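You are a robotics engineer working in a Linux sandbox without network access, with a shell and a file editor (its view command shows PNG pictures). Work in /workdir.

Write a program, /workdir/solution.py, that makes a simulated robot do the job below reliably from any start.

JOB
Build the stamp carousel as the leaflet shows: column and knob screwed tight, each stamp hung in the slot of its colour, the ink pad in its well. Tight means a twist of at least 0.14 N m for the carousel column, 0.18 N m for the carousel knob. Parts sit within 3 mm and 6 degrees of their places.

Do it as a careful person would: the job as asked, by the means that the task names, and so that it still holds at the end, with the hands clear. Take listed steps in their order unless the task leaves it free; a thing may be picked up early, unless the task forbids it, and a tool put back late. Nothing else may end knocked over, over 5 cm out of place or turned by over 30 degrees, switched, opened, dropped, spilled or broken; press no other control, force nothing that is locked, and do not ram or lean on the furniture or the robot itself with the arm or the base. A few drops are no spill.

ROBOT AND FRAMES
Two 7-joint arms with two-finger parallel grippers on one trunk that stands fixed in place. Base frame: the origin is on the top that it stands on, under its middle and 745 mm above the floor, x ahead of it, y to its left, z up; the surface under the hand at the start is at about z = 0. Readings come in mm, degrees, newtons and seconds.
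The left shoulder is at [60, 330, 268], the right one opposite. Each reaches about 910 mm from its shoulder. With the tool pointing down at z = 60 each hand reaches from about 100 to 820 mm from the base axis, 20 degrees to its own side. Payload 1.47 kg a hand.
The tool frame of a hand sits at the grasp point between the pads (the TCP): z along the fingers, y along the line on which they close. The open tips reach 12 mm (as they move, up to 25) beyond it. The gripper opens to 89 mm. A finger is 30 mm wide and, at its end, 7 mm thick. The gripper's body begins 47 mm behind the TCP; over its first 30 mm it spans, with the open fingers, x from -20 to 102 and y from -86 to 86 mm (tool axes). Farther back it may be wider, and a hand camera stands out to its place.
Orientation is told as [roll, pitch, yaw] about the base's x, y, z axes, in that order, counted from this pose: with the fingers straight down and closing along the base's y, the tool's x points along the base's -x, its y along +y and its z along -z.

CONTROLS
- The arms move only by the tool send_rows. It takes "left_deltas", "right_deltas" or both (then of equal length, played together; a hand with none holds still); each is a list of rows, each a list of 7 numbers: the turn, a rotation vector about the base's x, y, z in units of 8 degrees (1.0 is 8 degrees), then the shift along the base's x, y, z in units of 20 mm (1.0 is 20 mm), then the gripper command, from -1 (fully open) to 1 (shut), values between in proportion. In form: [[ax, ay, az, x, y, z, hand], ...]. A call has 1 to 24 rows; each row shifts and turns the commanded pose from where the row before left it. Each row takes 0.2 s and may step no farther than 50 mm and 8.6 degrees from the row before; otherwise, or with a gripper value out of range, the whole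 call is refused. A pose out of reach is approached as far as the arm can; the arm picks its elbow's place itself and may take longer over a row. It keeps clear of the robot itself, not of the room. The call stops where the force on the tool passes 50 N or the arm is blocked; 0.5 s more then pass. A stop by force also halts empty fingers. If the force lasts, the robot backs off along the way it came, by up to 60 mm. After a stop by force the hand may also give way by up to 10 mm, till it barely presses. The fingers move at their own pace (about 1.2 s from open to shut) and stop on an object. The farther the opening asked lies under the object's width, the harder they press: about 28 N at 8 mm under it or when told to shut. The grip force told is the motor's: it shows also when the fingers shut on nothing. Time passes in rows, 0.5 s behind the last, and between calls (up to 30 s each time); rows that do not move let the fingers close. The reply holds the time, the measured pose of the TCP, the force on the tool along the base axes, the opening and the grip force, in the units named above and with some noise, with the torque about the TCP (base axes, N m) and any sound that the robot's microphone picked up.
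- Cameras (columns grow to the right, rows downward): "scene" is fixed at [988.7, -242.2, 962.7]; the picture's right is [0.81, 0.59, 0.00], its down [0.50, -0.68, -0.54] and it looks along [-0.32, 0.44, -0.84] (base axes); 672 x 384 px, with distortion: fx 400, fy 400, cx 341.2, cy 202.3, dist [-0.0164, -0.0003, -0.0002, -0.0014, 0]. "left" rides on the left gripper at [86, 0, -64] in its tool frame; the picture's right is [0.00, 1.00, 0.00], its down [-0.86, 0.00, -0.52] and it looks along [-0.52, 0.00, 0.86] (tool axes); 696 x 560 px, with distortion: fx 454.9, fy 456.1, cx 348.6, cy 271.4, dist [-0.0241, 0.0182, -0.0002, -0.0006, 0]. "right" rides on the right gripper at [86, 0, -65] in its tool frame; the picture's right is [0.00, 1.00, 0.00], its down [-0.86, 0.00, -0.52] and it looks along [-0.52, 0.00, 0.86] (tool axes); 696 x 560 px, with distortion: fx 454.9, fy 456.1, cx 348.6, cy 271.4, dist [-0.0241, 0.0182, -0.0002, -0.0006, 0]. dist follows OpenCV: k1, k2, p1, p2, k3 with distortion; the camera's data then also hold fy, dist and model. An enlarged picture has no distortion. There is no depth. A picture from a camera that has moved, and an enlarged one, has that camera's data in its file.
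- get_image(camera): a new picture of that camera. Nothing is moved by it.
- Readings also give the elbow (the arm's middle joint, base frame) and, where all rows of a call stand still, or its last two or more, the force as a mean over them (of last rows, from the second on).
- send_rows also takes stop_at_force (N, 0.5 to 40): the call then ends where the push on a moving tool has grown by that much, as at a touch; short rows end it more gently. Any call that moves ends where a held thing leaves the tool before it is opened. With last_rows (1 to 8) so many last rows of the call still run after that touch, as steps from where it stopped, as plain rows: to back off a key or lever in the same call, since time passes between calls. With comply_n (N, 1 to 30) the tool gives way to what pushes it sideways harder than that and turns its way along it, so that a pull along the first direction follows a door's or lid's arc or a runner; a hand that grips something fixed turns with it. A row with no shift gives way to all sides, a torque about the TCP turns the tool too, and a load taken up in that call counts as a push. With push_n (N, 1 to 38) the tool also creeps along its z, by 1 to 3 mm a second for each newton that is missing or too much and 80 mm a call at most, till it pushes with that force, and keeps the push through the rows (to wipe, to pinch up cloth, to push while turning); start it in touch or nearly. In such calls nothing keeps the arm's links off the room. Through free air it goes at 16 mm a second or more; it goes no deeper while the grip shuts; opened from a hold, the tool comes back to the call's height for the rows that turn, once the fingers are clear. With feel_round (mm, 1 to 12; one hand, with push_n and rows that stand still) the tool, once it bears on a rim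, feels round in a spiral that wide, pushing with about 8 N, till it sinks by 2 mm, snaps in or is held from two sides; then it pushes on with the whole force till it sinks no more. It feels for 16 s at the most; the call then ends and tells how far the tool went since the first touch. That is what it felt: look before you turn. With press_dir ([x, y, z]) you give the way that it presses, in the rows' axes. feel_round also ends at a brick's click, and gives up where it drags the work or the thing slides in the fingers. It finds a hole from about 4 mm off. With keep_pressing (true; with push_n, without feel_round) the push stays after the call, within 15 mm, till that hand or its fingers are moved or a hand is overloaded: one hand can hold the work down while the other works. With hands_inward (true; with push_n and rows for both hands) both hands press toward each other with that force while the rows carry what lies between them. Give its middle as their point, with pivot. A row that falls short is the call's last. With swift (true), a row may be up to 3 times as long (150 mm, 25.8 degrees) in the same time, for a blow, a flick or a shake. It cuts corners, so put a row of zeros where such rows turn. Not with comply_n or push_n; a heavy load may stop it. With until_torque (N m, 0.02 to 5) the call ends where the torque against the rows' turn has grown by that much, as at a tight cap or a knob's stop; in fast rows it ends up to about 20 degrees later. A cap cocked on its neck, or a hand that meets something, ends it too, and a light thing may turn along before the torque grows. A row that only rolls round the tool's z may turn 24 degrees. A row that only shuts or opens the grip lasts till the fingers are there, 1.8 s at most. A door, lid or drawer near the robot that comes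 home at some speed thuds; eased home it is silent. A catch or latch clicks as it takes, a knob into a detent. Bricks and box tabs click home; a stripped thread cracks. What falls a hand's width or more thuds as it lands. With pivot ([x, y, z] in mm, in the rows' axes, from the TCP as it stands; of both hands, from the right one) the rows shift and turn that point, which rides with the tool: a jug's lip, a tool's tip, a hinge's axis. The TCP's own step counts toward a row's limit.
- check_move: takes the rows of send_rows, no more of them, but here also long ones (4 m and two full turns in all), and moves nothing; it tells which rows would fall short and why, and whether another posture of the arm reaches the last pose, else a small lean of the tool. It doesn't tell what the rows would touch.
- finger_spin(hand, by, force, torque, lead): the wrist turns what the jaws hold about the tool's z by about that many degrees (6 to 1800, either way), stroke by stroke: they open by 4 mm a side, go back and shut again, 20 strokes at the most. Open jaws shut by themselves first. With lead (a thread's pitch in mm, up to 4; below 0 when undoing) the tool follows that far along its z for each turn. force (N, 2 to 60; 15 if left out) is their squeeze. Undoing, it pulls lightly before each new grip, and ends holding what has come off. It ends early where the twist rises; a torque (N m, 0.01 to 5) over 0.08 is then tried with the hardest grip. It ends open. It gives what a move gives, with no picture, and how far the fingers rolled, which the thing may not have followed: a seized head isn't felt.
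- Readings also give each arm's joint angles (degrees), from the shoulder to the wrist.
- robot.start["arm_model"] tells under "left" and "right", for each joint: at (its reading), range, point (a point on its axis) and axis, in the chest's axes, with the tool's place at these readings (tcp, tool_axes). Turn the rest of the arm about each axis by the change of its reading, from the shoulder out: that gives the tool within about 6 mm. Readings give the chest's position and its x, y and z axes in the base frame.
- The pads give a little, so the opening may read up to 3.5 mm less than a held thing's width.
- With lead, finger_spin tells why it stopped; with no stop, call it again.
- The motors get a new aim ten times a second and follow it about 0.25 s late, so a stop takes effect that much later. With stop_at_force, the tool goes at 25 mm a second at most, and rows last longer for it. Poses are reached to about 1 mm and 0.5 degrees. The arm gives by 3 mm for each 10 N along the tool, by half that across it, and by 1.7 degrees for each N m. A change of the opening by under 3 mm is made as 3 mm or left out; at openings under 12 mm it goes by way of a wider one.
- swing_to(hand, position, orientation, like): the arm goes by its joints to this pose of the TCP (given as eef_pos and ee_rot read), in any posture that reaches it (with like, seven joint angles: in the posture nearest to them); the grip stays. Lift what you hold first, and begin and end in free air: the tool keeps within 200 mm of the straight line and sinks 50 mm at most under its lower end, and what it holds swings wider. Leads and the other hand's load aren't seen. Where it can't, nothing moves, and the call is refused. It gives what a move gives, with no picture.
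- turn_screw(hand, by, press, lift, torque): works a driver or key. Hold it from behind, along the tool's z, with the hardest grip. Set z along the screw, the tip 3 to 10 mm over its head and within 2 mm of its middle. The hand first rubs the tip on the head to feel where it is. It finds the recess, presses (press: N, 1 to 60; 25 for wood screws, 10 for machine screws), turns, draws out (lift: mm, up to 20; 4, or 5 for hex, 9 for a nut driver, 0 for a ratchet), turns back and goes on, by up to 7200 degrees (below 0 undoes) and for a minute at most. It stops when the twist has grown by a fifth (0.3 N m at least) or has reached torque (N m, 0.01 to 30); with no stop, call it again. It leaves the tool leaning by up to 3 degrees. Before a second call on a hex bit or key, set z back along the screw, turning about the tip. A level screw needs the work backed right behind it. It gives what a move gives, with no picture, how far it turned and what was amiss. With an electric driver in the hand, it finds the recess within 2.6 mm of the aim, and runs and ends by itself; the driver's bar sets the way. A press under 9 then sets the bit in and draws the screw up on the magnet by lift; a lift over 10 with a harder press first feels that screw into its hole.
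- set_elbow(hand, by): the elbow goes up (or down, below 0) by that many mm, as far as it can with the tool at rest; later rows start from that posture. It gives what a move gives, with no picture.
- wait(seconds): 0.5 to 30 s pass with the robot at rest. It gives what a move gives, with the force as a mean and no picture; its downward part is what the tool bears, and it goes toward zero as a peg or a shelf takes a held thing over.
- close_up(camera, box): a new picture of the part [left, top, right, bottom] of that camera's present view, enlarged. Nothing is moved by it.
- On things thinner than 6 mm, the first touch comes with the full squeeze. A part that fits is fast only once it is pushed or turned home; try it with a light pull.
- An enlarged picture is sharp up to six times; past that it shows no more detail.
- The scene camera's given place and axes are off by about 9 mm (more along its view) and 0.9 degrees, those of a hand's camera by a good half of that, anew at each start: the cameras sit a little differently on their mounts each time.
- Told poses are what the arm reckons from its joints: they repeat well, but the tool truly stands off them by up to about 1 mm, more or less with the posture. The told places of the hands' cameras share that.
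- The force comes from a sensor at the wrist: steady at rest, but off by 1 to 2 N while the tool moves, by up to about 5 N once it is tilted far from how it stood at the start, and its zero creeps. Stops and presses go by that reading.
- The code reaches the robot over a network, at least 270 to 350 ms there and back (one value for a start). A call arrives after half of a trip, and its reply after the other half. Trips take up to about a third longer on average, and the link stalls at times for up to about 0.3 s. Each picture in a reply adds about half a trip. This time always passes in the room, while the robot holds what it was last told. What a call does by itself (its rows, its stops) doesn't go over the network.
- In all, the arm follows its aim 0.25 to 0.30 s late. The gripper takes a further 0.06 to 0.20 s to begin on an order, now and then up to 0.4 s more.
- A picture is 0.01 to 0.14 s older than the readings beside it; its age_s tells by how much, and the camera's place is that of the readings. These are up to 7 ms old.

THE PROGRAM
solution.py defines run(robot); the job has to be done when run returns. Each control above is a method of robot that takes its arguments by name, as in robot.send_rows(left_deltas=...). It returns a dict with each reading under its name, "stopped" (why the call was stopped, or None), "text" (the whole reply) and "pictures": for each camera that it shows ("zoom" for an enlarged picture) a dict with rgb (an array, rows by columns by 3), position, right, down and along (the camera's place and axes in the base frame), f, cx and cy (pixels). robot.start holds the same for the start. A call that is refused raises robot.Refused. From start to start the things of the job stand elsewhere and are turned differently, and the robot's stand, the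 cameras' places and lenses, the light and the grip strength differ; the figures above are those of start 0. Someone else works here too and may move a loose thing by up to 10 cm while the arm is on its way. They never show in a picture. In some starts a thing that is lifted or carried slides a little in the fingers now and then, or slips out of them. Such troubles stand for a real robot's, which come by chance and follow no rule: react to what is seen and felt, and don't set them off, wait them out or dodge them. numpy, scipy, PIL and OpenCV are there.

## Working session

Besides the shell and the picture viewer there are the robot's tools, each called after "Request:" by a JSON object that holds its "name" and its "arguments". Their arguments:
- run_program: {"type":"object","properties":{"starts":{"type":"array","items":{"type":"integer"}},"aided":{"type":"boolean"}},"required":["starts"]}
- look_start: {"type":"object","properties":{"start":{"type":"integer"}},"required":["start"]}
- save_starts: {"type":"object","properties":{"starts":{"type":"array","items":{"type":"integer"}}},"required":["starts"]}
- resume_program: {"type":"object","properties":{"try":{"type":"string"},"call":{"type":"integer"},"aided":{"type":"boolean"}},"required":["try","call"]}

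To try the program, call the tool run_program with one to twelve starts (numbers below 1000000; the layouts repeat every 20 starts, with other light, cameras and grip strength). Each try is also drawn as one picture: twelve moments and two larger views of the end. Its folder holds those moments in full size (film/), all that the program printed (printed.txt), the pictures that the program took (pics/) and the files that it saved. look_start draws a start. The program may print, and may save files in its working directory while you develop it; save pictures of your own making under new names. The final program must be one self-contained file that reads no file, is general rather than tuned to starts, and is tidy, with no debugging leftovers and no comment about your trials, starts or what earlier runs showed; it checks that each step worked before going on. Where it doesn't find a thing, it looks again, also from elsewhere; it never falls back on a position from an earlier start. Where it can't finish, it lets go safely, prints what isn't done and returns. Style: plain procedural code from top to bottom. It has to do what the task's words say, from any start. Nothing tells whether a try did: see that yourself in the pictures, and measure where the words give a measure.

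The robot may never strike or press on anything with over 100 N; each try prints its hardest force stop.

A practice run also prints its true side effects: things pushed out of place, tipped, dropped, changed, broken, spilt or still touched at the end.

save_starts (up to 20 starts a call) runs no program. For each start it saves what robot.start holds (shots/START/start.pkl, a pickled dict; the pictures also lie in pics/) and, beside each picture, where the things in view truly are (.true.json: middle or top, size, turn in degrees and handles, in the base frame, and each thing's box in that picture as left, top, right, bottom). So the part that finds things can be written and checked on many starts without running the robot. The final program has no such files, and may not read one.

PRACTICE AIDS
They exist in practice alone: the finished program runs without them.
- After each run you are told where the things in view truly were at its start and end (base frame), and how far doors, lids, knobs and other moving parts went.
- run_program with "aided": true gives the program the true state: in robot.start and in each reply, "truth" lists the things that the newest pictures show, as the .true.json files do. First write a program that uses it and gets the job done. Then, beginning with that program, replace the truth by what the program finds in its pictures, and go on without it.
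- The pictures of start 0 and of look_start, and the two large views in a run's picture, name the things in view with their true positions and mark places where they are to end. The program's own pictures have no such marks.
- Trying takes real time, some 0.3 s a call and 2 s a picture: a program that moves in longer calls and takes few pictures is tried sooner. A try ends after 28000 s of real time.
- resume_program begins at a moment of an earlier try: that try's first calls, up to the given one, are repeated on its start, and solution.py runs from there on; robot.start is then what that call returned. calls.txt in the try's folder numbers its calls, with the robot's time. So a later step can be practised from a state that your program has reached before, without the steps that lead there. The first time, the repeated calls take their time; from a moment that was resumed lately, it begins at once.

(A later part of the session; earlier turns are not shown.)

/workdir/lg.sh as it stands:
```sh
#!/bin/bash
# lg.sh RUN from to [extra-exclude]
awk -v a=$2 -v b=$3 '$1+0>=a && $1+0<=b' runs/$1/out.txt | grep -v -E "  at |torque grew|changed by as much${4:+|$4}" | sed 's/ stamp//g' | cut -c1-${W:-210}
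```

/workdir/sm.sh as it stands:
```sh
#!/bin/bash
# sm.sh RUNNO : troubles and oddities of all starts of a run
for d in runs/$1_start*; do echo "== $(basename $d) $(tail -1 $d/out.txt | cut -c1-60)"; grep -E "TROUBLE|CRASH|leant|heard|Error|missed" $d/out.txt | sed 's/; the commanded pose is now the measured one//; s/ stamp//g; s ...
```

Request:
{"name": "run_program", "arguments": {"starts": [1,2,3,5,8,9,12,13,16,19], "aided": true}}

```text
start 1: the program ran to its end; ended at 1077 s after 512 calls; force stops 0; side effects: none; picture: runs/022_start1/film.png
truly, at the start (base frame, mm): stamp carousel base middle [551.0, 239.0, 16.0], turned -112.0 degrees; bearing ring middle [590.0, 20.0, 21.0], turned 0.0 degrees; red office stamp middle [647.0, 710.0, 30.0], turned -154.0 degrees; orange office stamp middle [580.0, 534.0, 38.0], turned 9.0 degrees; yellow office stamp middle [546.0, 467.0, 38.0], turned 179.0 degrees; green office stamp middle [648.0, 546.0, 38.0], turned -55.0 degrees; teal office stamp middle [442.0, 528.0, 38.0], turned -84.0 degrees; blue office stamp middle [558.0, 732.0, 13.0], turned 1.0 degrees; purple office stamp middle [591.0, 611.0, 38.0], turned 78.0 degrees; pink office stamp middle [744.0, 573.0, 13.0], turned 106.0 degrees; slotted wheel middle [484.0, -109.0, 22.0], turned 15.0 degrees; spacer sleeve middle [510.0, 20.0, 16.0], turned 0.0 degrees; clip dish middle [657.0, -47.0, 15.0], turned -173.0 degrees; blue ink pad tin middle [426.0, 652.0, 18.0], turned 153.0 degrees; carousel column middle [435.0, 20.0, 67.0], turned 0.0 degrees; carousel knob middle [715.0, -147.0, 16.0], turned -106.0 degrees
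truly, at the end (base frame, mm): stamp carousel base middle [551.0, 240.0, 16.0], turned -112.0 degrees; red office stamp middle [516.0, 306.0, 73.0], turned 137.0 degrees; orange office stamp middle [512.0, 261.0, 73.0], turned -32.0 degrees; yellow office stamp middle [543.0, 229.0, 73.0], turned -160.0 degrees; green office stamp middle [588.0, 227.0, 73.0], turned -126.0 degrees; teal office stamp middle [621.0, 258.0, 73.0], turned -108.0 degrees; blue office stamp middle [621.0, 302.0, 73.0], turned 38.0 degrees; purple office stamp middle [592.0, 334.0, 73.0], turned 144.0 degrees; pink office stamp middle [546.0, 336.0, 73.0], turned 127.0 degrees; slotted wheel middle [567.0, 281.0, 90.0], turned -115.0 degrees; clip dish middle [568.0, 281.0, 128.0], turned -174.0 degrees; blue ink pad tin middle [501.0, 169.0, 22.0], turned 68.0 degrees; carousel knob middle [567.0, 281.0, 141.0], turned -105.0 degrees; stamp board middle [540.0, 555.0, 4.0], turned 90.0 degrees; stamp carousel leaflet middle [266.0, 238.0, 133.0], turned 88.0 degrees; yellow t-shirt middle [229.0, 674.0, 30.0], its own corners (two of the hem, then the upper outer ends) [[247.0, 771.0, 6.0], [305.0, 621.0, 7.0], [265.0, 631.0, 6.0], [185.0, 754.0, 9.0]], the middle of its top edge [222.0, 646.0, 8.0], 22% lying open
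column: the hands cannot get at the column
The carousel is built.

start 2: the program ran to its end; ended at 1126 s after 528 calls; force stops 0; side effects: none; picture: runs/022_start2/film.png
truly, at the start (base frame, mm): stamp carousel base middle [553.0, 268.0, 16.0], turned 10.0 degrees; bearing ring middle [590.0, 20.0, 21.0], turned 0.0 degrees; red office stamp middle [577.0, 532.0, 38.0], turned -155.0 degrees; orange office stamp middle [705.0, 608.0, 30.0], turned 177.0 degrees; yellow office stamp middle [749.0, 525.0, 13.0], turned -89.0 degrees; green office stamp middle [437.0, 592.0, 38.0], turned -56.0 degrees; teal office stamp middle [451.0, 466.0, 38.0], turned 59.0 degrees; blue office stamp middle [584.0, 483.0, 38.0], turned -172.0 degrees; purple office stamp middle [603.0, 726.0, 13.0], turned -167.0 degrees; pink office stamp middle [711.0, 690.0, 30.0], turned -21.0 degrees; slotted wheel middle [472.0, -103.0, 22.0], turned 100.0 degrees; spacer sleeve middle [587.0, -223.0, 8.0], turned 64.0 degrees; clip dish middle [701.0, -114.0, 13.0], turned -167.0 degrees; blue ink pad tin middle [487.0, 672.0, 18.0], turned 110.0 degrees; carousel column middle [435.0, 20.0, 67.0], turned 0.0 degrees; carousel knob middle [603.0, -101.0, 24.0], turned -169.0 degrees
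truly, at the end (base frame, mm): stamp carousel base middle [553.0, 269.0, 16.0], turned 10.0 degrees; red office stamp middle [521.0, 204.0, 73.0], turned 67.0 degrees; orange office stamp middle [558.0, 227.0, 73.0], turned -95.0 degrees; yellow office stamp middle [567.0, 273.0, 73.0], turned 14.0 degrees; green office stamp middle [540.0, 308.0, 73.0], turned -60.0 degrees; teal office stamp middle [498.0, 317.0, 73.0], turned -20.0 degrees; blue office stamp middle [461.0, 293.0, 73.0], turned 79.0 degrees; purple office stamp middle [454.0, 249.0, 73.0], turned 109.0 degrees; pink office stamp middle [477.0, 214.0, 73.0], turned 3.0 degrees; slotted wheel middle [509.0, 261.0, 90.0], turned 11.0 degrees; clip dish middle [510.0, 261.0, 128.0], turned 75.0 degrees; blue ink pad tin middle [640.0, 263.0, 22.0], turned 10.0 degrees; carousel knob middle [509.0, 261.0, 141.0], turned -145.0 degrees; stamp board middle [540.0, 555.0, 4.0], turned 90.0 degrees; stamp carousel leaflet middle [259.0, 251.0, 133.0], turned 86.0 degrees; yellow t-shirt middle [229.0, 674.0, 30.0], its own corners (two of the hem, then the upper outer ends) [[247.0, 771.0, 6.0], [305.0, 621.0, 7.0], [265.0, 631.0, 6.0], [185.0, 754.0, 9.0]], the middle of its top edge [222.0, 646.0, 8.0], 22% lying open
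The carousel is built.

start 3: the program ran to its end; ended at 1576 s after 698 calls; force stops 0; side effects: none; picture: runs/022_start3/film.png
truly, at the start (base frame, mm): stamp carousel base middle [599.0, 270.0, 16.0], turned -81.0 degrees; bearing ring middle [574.0, 25.0, 21.0], turned 6.0 degrees; red office stamp middle [564.0, 706.0, 30.0], turned -142.0 degrees; orange office stamp middle [629.0, 722.0, 13.0], turned 1.0 degrees; yellow office stamp middle [631.0, 627.0, 38.0], turned -118.0 degrees; green office stamp middle [710.0, 658.0, 30.0], turned -120.0 degrees; teal office stamp middle [474.0, 731.0, 13.0], turned -173.0 degrees; blue office stamp middle [521.0, 493.0, 38.0], turned -139.0 degrees; purple office stamp middle [487.0, 595.0, 38.0], turned 119.0 degrees; pink office stamp middle [628.0, 513.0, 38.0], turned -140.0 degrees; slotted wheel middle [482.0, -195.0, 22.0], turned -149.0 degrees; spacer sleeve middle [495.0, 17.0, 16.0], turned 6.0 degrees; clip dish middle [671.0, -143.0, 15.0], turned 101.0 degrees; blue ink pad tin middle [413.0, 587.0, 18.0], turned 173.0 degrees; carousel column middle [420.0, 9.0, 67.0], turned 6.0 degrees; carousel knob middle [678.0, -63.0, 24.0], turned 22.0 degrees
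truly, at the end (base frame, mm): stamp carousel base middle [599.0, 271.0, 16.0], turned -81.0 degrees; red office stamp middle [536.0, 307.0, 73.0], turned -135.0 degrees; orange office stamp middle [558.0, 270.0, 73.0], turned -152.0 degrees; yellow office stamp middle [600.0, 256.0, 73.0], turned 116.0 degrees; green office stamp middle [638.0, 280.0, 73.0], turned -4.0 degrees; teal office stamp middle [649.0, 323.0, 73.0], turned -78.0 degrees; blue office stamp middle [626.0, 362.0, 73.0], turned -69.0 degrees; purple office stamp middle [583.0, 371.0, 73.0], turned -24.0 degrees; pink office stamp middle [546.0, 349.0, 73.0], turned 122.0 degrees; slotted wheel middle [591.0, 315.0, 90.0], turned -82.0 degrees; clip dish middle [591.0, 315.0, 128.0], turned 76.0 degrees; blue ink pad tin middle [592.0, 183.0, 22.0], turned 99.0 degrees; carousel knob middle [592.0, 315.0, 141.0], turned 26.0 degrees; stamp board middle [540.0, 555.0, 4.0], turned 90.0 degrees; stamp carousel leaflet middle [255.0, 254.0, 133.0], turned 90.0 degrees; yellow t-shirt middle [229.0, 674.0, 30.0], its own corners (two of the hem, then the upper outer ends) [[247.0, 771.0, 6.0], [305.0, 621.0, 7.0], [265.0, 631.0, 6.0], [185.0, 754.0, 9.0]], the middle of its top edge [222.0, 646.0, 8.0], 22% lying open
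column: the column does not come to bear on its seat
dish: stopped in row 9 (left hand): the held thing left the tool; the commanded pose is now the measured one
knob: the knob slipped out of the fingers
knob: the knob does not come to bear on its seat
knob: there is no place to set the knob down
knob: there is no place to set the knob down
knob: the knob slipped out of the fingers
The carousel is built.

start 5: the program ran to its end; ended at 1333 s after 599 calls; force stops 0; side effects: none; picture: runs/022_start5/film.png
truly, at the start (base frame, mm): stamp carousel base middle [512.0, 271.0, 16.0], turned -105.0 degrees; bearing ring middle [590.0, 20.0, 21.0], turned 0.0 degrees; red office stamp middle [712.0, 626.0, 30.0], turned -52.0 degrees; orange office stamp middle [539.0, 735.0, 13.0], turned 6.0 degrees; yellow office stamp middle [744.0, 570.0, 13.0], turned -105.0 degrees; green office stamp middle [483.0, 647.0, 38.0], turned -99.0 degrees; teal office stamp middle [598.0, 712.0, 30.0], turned 10.0 degrees; blue office stamp middle [470.0, 475.0, 38.0], turned -64.0 degrees; purple office stamp middle [416.0, 658.0, 38.0], turned 138.0 degrees; pink office stamp middle [598.0, 503.0, 38.0], turned 128.0 degrees; slotted wheel middle [492.0, -186.0, 22.0], turned 84.0 degrees; spacer sleeve middle [631.0, -43.0, 16.0], turned 42.0 degrees; clip dish middle [709.0, -149.0, 12.0], turned 29.0 degrees; blue ink pad tin middle [480.0, 555.0, 18.0], turned -164.0 degrees; carousel column middle [435.0, 20.0, 67.0], turned 0.0 degrees; carousel knob middle [718.0, -59.0, 16.0], turned 40.0 degrees
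truly, at the end (base frame, mm): stamp carousel base middle [503.0, 276.0, 16.0], turned -101.0 degrees; red office stamp middle [454.0, 329.0, 73.0], turned -88.0 degrees; orange office stamp middle [465.0, 287.0, 73.0], turned -148.0 degrees; yellow office stamp middle [503.0, 264.0, 73.0], turned -170.0 degrees; green office stamp middle [547.0, 274.0, 73.0], turned 118.0 degrees; teal office stamp middle [569.0, 312.0, 73.0], turned -13.0 degrees; blue office stamp middle [558.0, 355.0, 73.0], turned -12.0 degrees; purple office stamp middle [521.0, 378.0, 73.0], turned -139.0 degrees; pink office stamp middle [479.0, 366.0, 73.0], turned 15.0 degrees; slotted wheel middle [512.0, 320.0, 90.0], turned -99.0 degrees; clip dish middle [511.0, 320.0, 128.0], turned 73.0 degrees; blue ink pad tin middle [468.0, 196.0, 22.0], turned 79.0 degrees; carousel knob middle [512.0, 320.0, 141.0], turned -36.0 degrees; stamp board middle [540.0, 555.0, 4.0], turned 90.0 degrees; stamp carousel leaflet middle [259.0, 255.0, 133.0], turned 86.0 degrees; yellow t-shirt middle [229.0, 674.0, 30.0], its own corners (two of the hem, then the upper outer ends) [[247.0, 771.0, 6.0], [305.0, 621.0, 7.0], [265.0, 631.0, 6.0], [185.0, 754.0, 9.0]], the middle of its top edge [222.0, 646.0, 8.0], 22% lying open
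column: the column does not come to bear on its seat
column: the column slipped out of the fingers
column: the column does not come to bear on its seat
The carousel is built.

start 8: the program ran to its end; ended at 1189 s after 555 calls; force stops 0; side effects: none; picture: runs/022_start8/film.png
truly, at the start (base frame, mm): stamp carousel base middle [615.0, 214.0, 16.0], turned -15.0 degrees; bearing ring middle [590.0, 20.0, 21.0], turned 0.0 degrees; red office stamp middle [512.0, 626.0, 38.0], turned -95.0 degrees; orange office stamp middle [626.0, 599.0, 38.0], turned -144.0 degrees; yellow office stamp middle [427.0, 490.0, 38.0], turned 14.0 degrees; green office stamp middle [636.0, 536.0, 38.0], turned -115.0 degrees; teal office stamp middle [412.0, 543.0, 38.0], turned 1.0 degrees; blue office stamp middle [520.0, 544.0, 38.0], turned -133.0 degrees; purple office stamp middle [733.0, 504.0, 13.0], turned 102.0 degrees; pink office stamp middle [528.0, 746.0, 13.0], turned -10.0 degrees; slotted wheel middle [475.0, -176.0, 22.0], turned -97.0 degrees; spacer sleeve middle [638.0, -29.0, 16.0], turned 72.0 degrees; clip dish middle [629.0, -86.0, 15.0], turned 91.0 degrees; blue ink pad tin middle [718.0, 633.0, 14.0], turned -164.0 degrees; carousel column middle [435.0, 20.0, 67.0], turned 0.0 degrees; carousel knob middle [686.0, -69.0, 24.0], turned 5.0 degrees
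truly, at the end (base frame, mm): stamp carousel base middle [615.0, 214.0, 16.0], turned -15.0 degrees; red office stamp middle [554.0, 169.0, 73.0], turned 98.0 degrees; orange office stamp middle [601.0, 173.0, 73.0], turned 110.0 degrees; yellow office stamp middle [628.0, 208.0, 73.0], turned -76.0 degrees; green office stamp middle [623.0, 253.0, 73.0], turned -176.0 degrees; teal office stamp middle [588.0, 281.0, 73.0], turned 75.0 degrees; blue office stamp middle [545.0, 275.0, 73.0], turned 106.0 degrees; purple office stamp middle [516.0, 241.0, 73.0], turned 125.0 degrees; pink office stamp middle [521.0, 198.0, 73.0], turned 10.0 degrees; slotted wheel middle [572.0, 225.0, 90.0], turned -16.0 degrees; clip dish middle [572.0, 225.0, 128.0], turned 95.0 degrees; blue ink pad tin middle [692.0, 173.0, 22.0], turned 165.0 degrees; carousel knob middle [571.0, 225.0, 141.0], turned 65.0 degrees; stamp board middle [531.0, 565.0, 4.0], turned 86.0 degrees; stamp carousel leaflet middle [260.0, 245.0, 133.0], turned 90.0 degrees; yellow t-shirt middle [229.0, 674.0, 30.0], its own corners (two of the hem, then the upper outer ends) [[247.0, 771.0, 6.0], [305.0, 621.0, 7.0], [265.0, 631.0, 6.0], [185.0, 754.0, 9.0]], the middle of its top edge [222.0, 646.0, 8.0], 22% lying open
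pink stamp: stopped in row 13 (left hand): the held thing left the tool; the commanded pose is now the measured one
pink stamp: stopped in row 10 (left hand): the held thing left the tool; the commanded pose is now the measured one
The carousel is built.

start 9: the program ran to its end; ended at 94 s after 41 calls; force stops 0; side effects: none; picture: runs/022_start9/film.png
truly, at the start (base frame, mm): stamp carousel base middle [563.0, 257.0, 16.0], turned 77.0 degrees; bearing ring middle [590.0, 20.0, 21.0], turned 0.0 degrees; red office stamp middle [531.0, 561.0, 38.0], turned 55.0 degrees; orange office stamp middle [492.0, 617.0, 38.0], turned 97.0 degrees; yellow office stamp middle [405.0, 645.0, 38.0], turned 166.0 degrees; green office stamp middle [639.0, 528.0, 38.0], turned 36.0 degrees; teal office stamp middle [694.0, 715.0, 30.0], turned -137.0 degrees; blue office stamp middle [713.0, 605.0, 30.0], turned 144.0 degrees; purple office stamp middle [456.0, 510.0, 38.0], turned 147.0 degrees; pink office stamp middle [393.0, 487.0, 38.0], turned 67.0 degrees; slotted wheel middle [475.0, -174.0, 22.0], turned -156.0 degrees; spacer sleeve middle [557.0, -27.0, 16.0], turned -164.0 degrees; clip dish middle [713.0, -196.0, 11.0], turned 176.0 degrees; blue ink pad tin middle [506.0, 698.0, 15.0], turned 22.0 degrees; carousel column middle [435.0, 20.0, 67.0], turned 0.0 degrees; carousel knob middle [619.0, -91.0, 24.0], turned 21.0 degrees
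truly, at the end (base frame, mm): stamp carousel base middle [563.0, 257.0, 16.0], turned 77.0 degrees; bearing ring middle [590.0, 20.0, 21.0], turned 0.0 degrees; red office stamp middle [531.0, 561.0, 38.0], turned 55.0 degrees; orange office stamp middle [492.0, 617.0, 38.0], turned 97.0 degrees; yellow office stamp middle [405.0, 645.0, 38.0], turned 166.0 degrees; green office stamp middle [639.0, 528.0, 38.0], turned 36.0 degrees; teal office stamp middle [694.0, 715.0, 30.0], turned -137.0 degrees; blue office stamp middle [713.0, 605.0, 30.0], turned 144.0 degrees; purple office stamp middle [456.0, 510.0, 38.0], turned 147.0 degrees; pink office stamp middle [393.0, 487.0, 38.0], turned 67.0 degrees; slotted wheel middle [475.0, -174.0, 22.0], turned -156.0 degrees; spacer sleeve middle [557.0, -27.0, 16.0], turned -164.0 degrees; clip dish middle [713.0, -196.0, 11.0], turned 176.0 degrees; blue ink pad tin middle [506.0, 698.0, 15.0], turned 22.0 degrees; carousel column middle [435.0, 20.0, 67.0], turned 0.0 degrees; carousel knob middle [619.0, -91.0, 24.0], turned 21.0 degrees
Stopped: the left camera's views of the base do not agree
Not done: column, ring, wheel, sleeve, dish, knob, yellow stamp, green stamp, teal stamp, blue stamp, purple stamp, pink stamp, red stamp, orange stamp, pad.

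start 12: the program ran to its end; ended at 1205 s after 550 calls; force stops 0; side effects: none; picture: runs/022_start12/film.png
truly, at the start (base frame, mm): stamp carousel base middle [551.0, 267.0, 16.0], turned -27.0 degrees; bearing ring middle [590.0, 20.0, 21.0], turned 0.0 degrees; red office stamp middle [568.0, 667.0, 38.0], turned 7.0 degrees; orange office stamp middle [440.0, 576.0, 38.0], turned 40.0 degrees; yellow office stamp middle [458.0, 728.0, 13.0], turned -5.0 degrees; green office stamp middle [516.0, 648.0, 38.0], turned 111.0 degrees; teal office stamp middle [494.0, 552.0, 38.0], turned -137.0 degrees; blue office stamp middle [664.0, 658.0, 38.0], turned 106.0 degrees; purple office stamp middle [636.0, 574.0, 38.0], turned 123.0 degrees; pink office stamp middle [708.0, 519.0, 30.0], turned 12.0 degrees; slotted wheel middle [556.0, -195.0, 21.0], turned 7.0 degrees; spacer sleeve middle [533.0, -16.0, 16.0], turned 85.0 degrees; clip dish middle [622.0, -53.0, 15.0], turned 105.0 degrees; blue ink pad tin middle [415.0, 496.0, 18.0], turned 118.0 degrees; carousel column middle [435.0, 20.0, 67.0], turned 0.0 degrees; carousel knob middle [698.0, -146.0, 16.0], turned -159.0 degrees
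truly, at the end (base frame, mm): stamp carousel base middle [551.0, 267.0, 16.0], turned -27.0 degrees; red office stamp middle [485.0, 237.0, 73.0], turned -5.0 degrees; orange office stamp middle [529.0, 233.0, 73.0], turned -42.0 degrees; yellow office stamp middle [563.0, 261.0, 73.0], turned -128.0 degrees; green office stamp middle [567.0, 305.0, 73.0], turned 85.0 degrees; teal office stamp middle [538.0, 339.0, 73.0], turned -88.0 degrees; blue office stamp middle [494.0, 343.0, 73.0], turned 29.0 degrees; purple office stamp middle [459.0, 313.0, 73.0], turned 5.0 degrees; pink office stamp middle [457.0, 271.0, 73.0], turned -16.0 degrees; slotted wheel middle [511.0, 288.0, 90.0], turned -27.0 degrees; clip dish middle [511.0, 287.0, 128.0], turned -168.0 degrees; blue ink pad tin middle [617.0, 211.0, 22.0], turned 154.0 degrees; carousel knob middle [511.0, 287.0, 141.0], turned 40.0 degrees; stamp board middle [540.0, 555.0, 4.0], turned 90.0 degrees; stamp carousel leaflet middle [256.0, 269.0, 133.0], turned 89.0 degrees; yellow t-shirt middle [229.0, 674.0, 30.0], its own corners (two of the hem, then the upper outer ends) [[247.0, 771.0, 6.0], [305.0, 621.0, 7.0], [265.0, 631.0, 6.0], [185.0, 754.0, 9.0]], the middle of its top edge [222.0, 646.0, 8.0], 22% lying open
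ring: stopped in row 10 (left hand): the held thing left the tool; the commanded pose is now the measured one
knob: stopped in row 8 (right hand): the held thing left the tool; the commanded pose is now the measured one
knob: the fingers did not get hold of the knob
The carousel is built.

start 13: the program ran to its end; ended at 1223 s after 551 calls; force stops 0; side effects: none; picture: runs/022_start13/film.png
truly, at the start (base frame, mm): stamp carousel base middle [575.0, 268.0, 16.0], turned 91.0 degrees; bearing ring middle [590.0, 20.0, 21.0], turned 0.0 degrees; red office stamp middle [579.0, 662.0, 38.0], turned 145.0 degrees; orange office stamp middle [559.0, 491.0, 38.0], turned -13.0 degrees; yellow office stamp middle [632.0, 474.0, 38.0], turned 9.0 degrees; green office stamp middle [599.0, 579.0, 38.0], turned -58.0 degrees; teal office stamp middle [670.0, 529.0, 38.0], turned 63.0 degrees; blue office stamp middle [451.0, 660.0, 38.0], turned -131.0 degrees; purple office stamp middle [362.0, 627.0, 30.0], turned -136.0 degrees; pink office stamp middle [752.0, 628.0, 13.0], turned 85.0 degrees; slotted wheel middle [488.0, -194.0, 21.0], turned -4.0 degrees; spacer sleeve middle [609.0, -36.0, 16.0], turned -129.0 degrees; clip dish middle [630.0, -140.0, 15.0], turned 0.0 degrees; blue ink pad tin middle [424.0, 482.0, 18.0], turned 172.0 degrees; carousel column middle [435.0, 20.0, 67.0], turned 0.0 degrees; carousel knob middle [747.0, -171.0, 16.0], turned -26.0 degrees
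truly, at the end (base frame, mm): stamp carousel base middle [575.0, 268.0, 16.0], turned 91.0 degrees; red office stamp middle [634.0, 223.0, 73.0], turned 86.0 degrees; orange office stamp middle [616.0, 265.0, 73.0], turned 18.0 degrees; yellow office stamp middle [575.0, 279.0, 73.0], turned -124.0 degrees; green office stamp middle [535.0, 262.0, 73.0], turned -72.0 degrees; teal office stamp middle [519.0, 221.0, 73.0], turned 81.0 degrees; blue office stamp middle [536.0, 181.0, 73.0], turned -161.0 degrees; purple office stamp middle [577.0, 164.0, 73.0], turned -149.0 degrees; pink office stamp middle [618.0, 182.0, 73.0], turned 138.0 degrees; slotted wheel middle [575.0, 223.0, 90.0], turned 91.0 degrees; clip dish middle [577.0, 223.0, 128.0], turned -63.0 degrees; blue ink pad tin middle [595.0, 352.0, 22.0], turned -89.0 degrees; carousel knob middle [576.0, 223.0, 141.0], turned -107.0 degrees; stamp board middle [540.0, 555.0, 4.0], turned 90.0 degrees; stamp carousel leaflet middle [266.0, 240.0, 133.0], turned 87.0 degrees; yellow t-shirt middle [229.0, 674.0, 30.0], its own corners (two of the hem, then the upper outer ends) [[247.0, 771.0, 6.0], [305.0, 621.0, 7.0], [265.0, 631.0, 6.0], [185.0, 754.0, 9.0]], the middle of its top edge [222.0, 646.0, 8.0], 22% lying open
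knob: the fingers did not get hold of the knob
knob: the fingers did not get hold of the knob
The carousel is built.

start 16: the program ran to its end; ended at 1230 s after 550 calls; force stops 0; side effects: none; picture: runs/022_start16/film.png
truly, at the start (base frame, mm): stamp carousel base middle [569.0, 228.0, 16.0], turned -156.0 degrees; bearing ring middle [590.0, 20.0, 21.0], turned 0.0 degrees; red office stamp middle [587.0, 512.0, 38.0], turned -170.0 degrees; orange office stamp middle [747.0, 530.0, 13.0], turned 105.0 degrees; yellow office stamp middle [642.0, 627.0, 38.0], turned -148.0 degrees; green office stamp middle [737.0, 465.0, 13.0], turned -55.0 degrees; teal office stamp middle [658.0, 714.0, 30.0], turned 115.0 degrees; blue office stamp middle [426.0, 517.0, 38.0], turned -112.0 degrees; purple office stamp middle [706.0, 583.0, 30.0], turned -168.0 degrees; pink office stamp middle [750.0, 647.0, 13.0], turned -104.0 degrees; slotted wheel middle [472.0, -103.0, 22.0], turned 100.0 degrees; spacer sleeve middle [475.0, 15.0, 16.0], turned -96.0 degrees; clip dish middle [618.0, -201.0, 12.0], turned 44.0 degrees; blue ink pad tin middle [487.0, 695.0, 15.0], turned 154.0 degrees; carousel column middle [435.0, 20.0, 67.0], turned 0.0 degrees; carousel knob middle [680.0, -57.0, 24.0], turned 173.0 degrees
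truly, at the end (base frame, mm): stamp carousel base middle [569.0, 228.0, 16.0], turned -156.0 degrees; red office stamp middle [587.0, 299.0, 73.0], turned 124.0 degrees; orange office stamp middle [557.0, 265.0, 73.0], turned 86.0 degrees; yellow office stamp middle [558.0, 222.0, 73.0], turned 130.0 degrees; green office stamp middle [592.0, 193.0, 73.0], turned 36.0 degrees; teal office stamp middle [635.0, 194.0, 73.0], turned -164.0 degrees; blue office stamp middle [666.0, 226.0, 73.0], turned -118.0 degrees; purple office stamp middle [663.0, 271.0, 73.0], turned -172.0 degrees; pink office stamp middle [630.0, 301.0, 73.0], turned 158.0 degrees; slotted wheel middle [610.0, 246.0, 90.0], turned -155.0 degrees; clip dish middle [610.0, 247.0, 128.0], turned -170.0 degrees; blue ink pad tin middle [484.0, 212.0, 22.0], turned 24.0 degrees; carousel knob middle [610.0, 247.0, 141.0], turned 114.0 degrees; stamp board middle [540.0, 555.0, 4.0], turned 90.0 degrees; stamp carousel leaflet middle [266.0, 245.0, 133.0], turned 90.0 degrees; yellow t-shirt middle [229.0, 674.0, 30.0], its own corners (two of the hem, then the upper outer ends) [[247.0, 771.0, 6.0], [305.0, 621.0, 7.0], [265.0, 631.0, 6.0], [185.0, 754.0, 9.0]], the middle of its top edge [222.0, 646.0, 8.0], 22% lying open
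column: the hands cannot get at the column
The carousel is built.

start 19: the program ran to its end; ended at 1069 s after 480 calls; force stops 0; side effects: none; picture: runs/022_start19/film.png
truly, at the start (base frame, mm): stamp carousel base middle [559.0, 245.0, 16.0], turned -142.0 degrees; bearing ring middle [590.0, 20.0, 21.0], turned 0.0 degrees; red office stamp middle [709.0, 620.0, 30.0], turned 74.0 degrees; orange office stamp middle [715.0, 674.0, 30.0], turned -2.0 degrees; yellow office stamp middle [426.0, 562.0, 38.0], turned 68.0 degrees; green office stamp middle [456.0, 652.0, 38.0], turned 167.0 degrees; teal office stamp middle [556.0, 708.0, 30.0], turned -138.0 degrees; blue office stamp middle [575.0, 576.0, 38.0], turned 133.0 degrees; purple office stamp middle [662.0, 528.0, 38.0], turned 142.0 degrees; pink office stamp middle [714.0, 470.0, 30.0], turned 48.0 degrees; slotted wheel middle [481.0, -174.0, 22.0], turned 80.0 degrees; spacer sleeve middle [510.0, 20.0, 16.0], turned 0.0 degrees; clip dish middle [657.0, -111.0, 15.0], turned -5.0 degrees; blue ink pad tin middle [433.0, 474.0, 18.0], turned -149.0 degrees; carousel column middle [435.0, 20.0, 67.0], turned 0.0 degrees; carousel knob middle [688.0, -47.0, 24.0], turned -178.0 degrees
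truly, at the end (base frame, mm): stamp carousel base middle [559.0, 245.0, 16.0], turned -142.0 degrees; red office stamp middle [558.0, 317.0, 73.0], turned -38.0 degrees; orange office stamp middle [539.0, 278.0, 73.0], turned -41.0 degrees; yellow office stamp middle [550.0, 236.0, 73.0], turned 4.0 degrees; green office stamp middle [590.0, 215.0, 73.0], turned 71.0 degrees; teal office stamp middle [632.0, 228.0, 73.0], turned 94.0 degrees; blue office stamp middle [652.0, 266.0, 73.0], turned 69.0 degrees; purple office stamp middle [640.0, 309.0, 73.0], turned -164.0 degrees; pink office stamp middle [602.0, 331.0, 73.0], turned 88.0 degrees; slotted wheel middle [595.0, 272.0, 90.0], turned -141.0 degrees; clip dish middle [595.0, 273.0, 128.0], turned 30.0 degrees; blue ink pad tin middle [481.0, 209.0, 22.0], turned 38.0 degrees; carousel knob middle [595.0, 272.0, 141.0], turned -164.0 degrees; stamp board middle [533.0, 546.0, 4.0], turned 92.0 degrees; stamp carousel leaflet middle [262.0, 241.0, 133.0], turned 90.0 degrees; yellow t-shirt middle [229.0, 674.0, 30.0], its own corners (two of the hem, then the upper outer ends) [[247.0, 771.0, 6.0], [305.0, 621.0, 7.0], [265.0, 631.0, 6.0], [185.0, 754.0, 9.0]], the middle of its top edge [222.0, 646.0, 8.0], 22% lying open
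column: the hands cannot get at the column
column: the hands cannot get at the column
green stamp: stopped in row 13 (left hand): the held thing left the tool; the commanded pose is now the measured one
The carousel is built.
```

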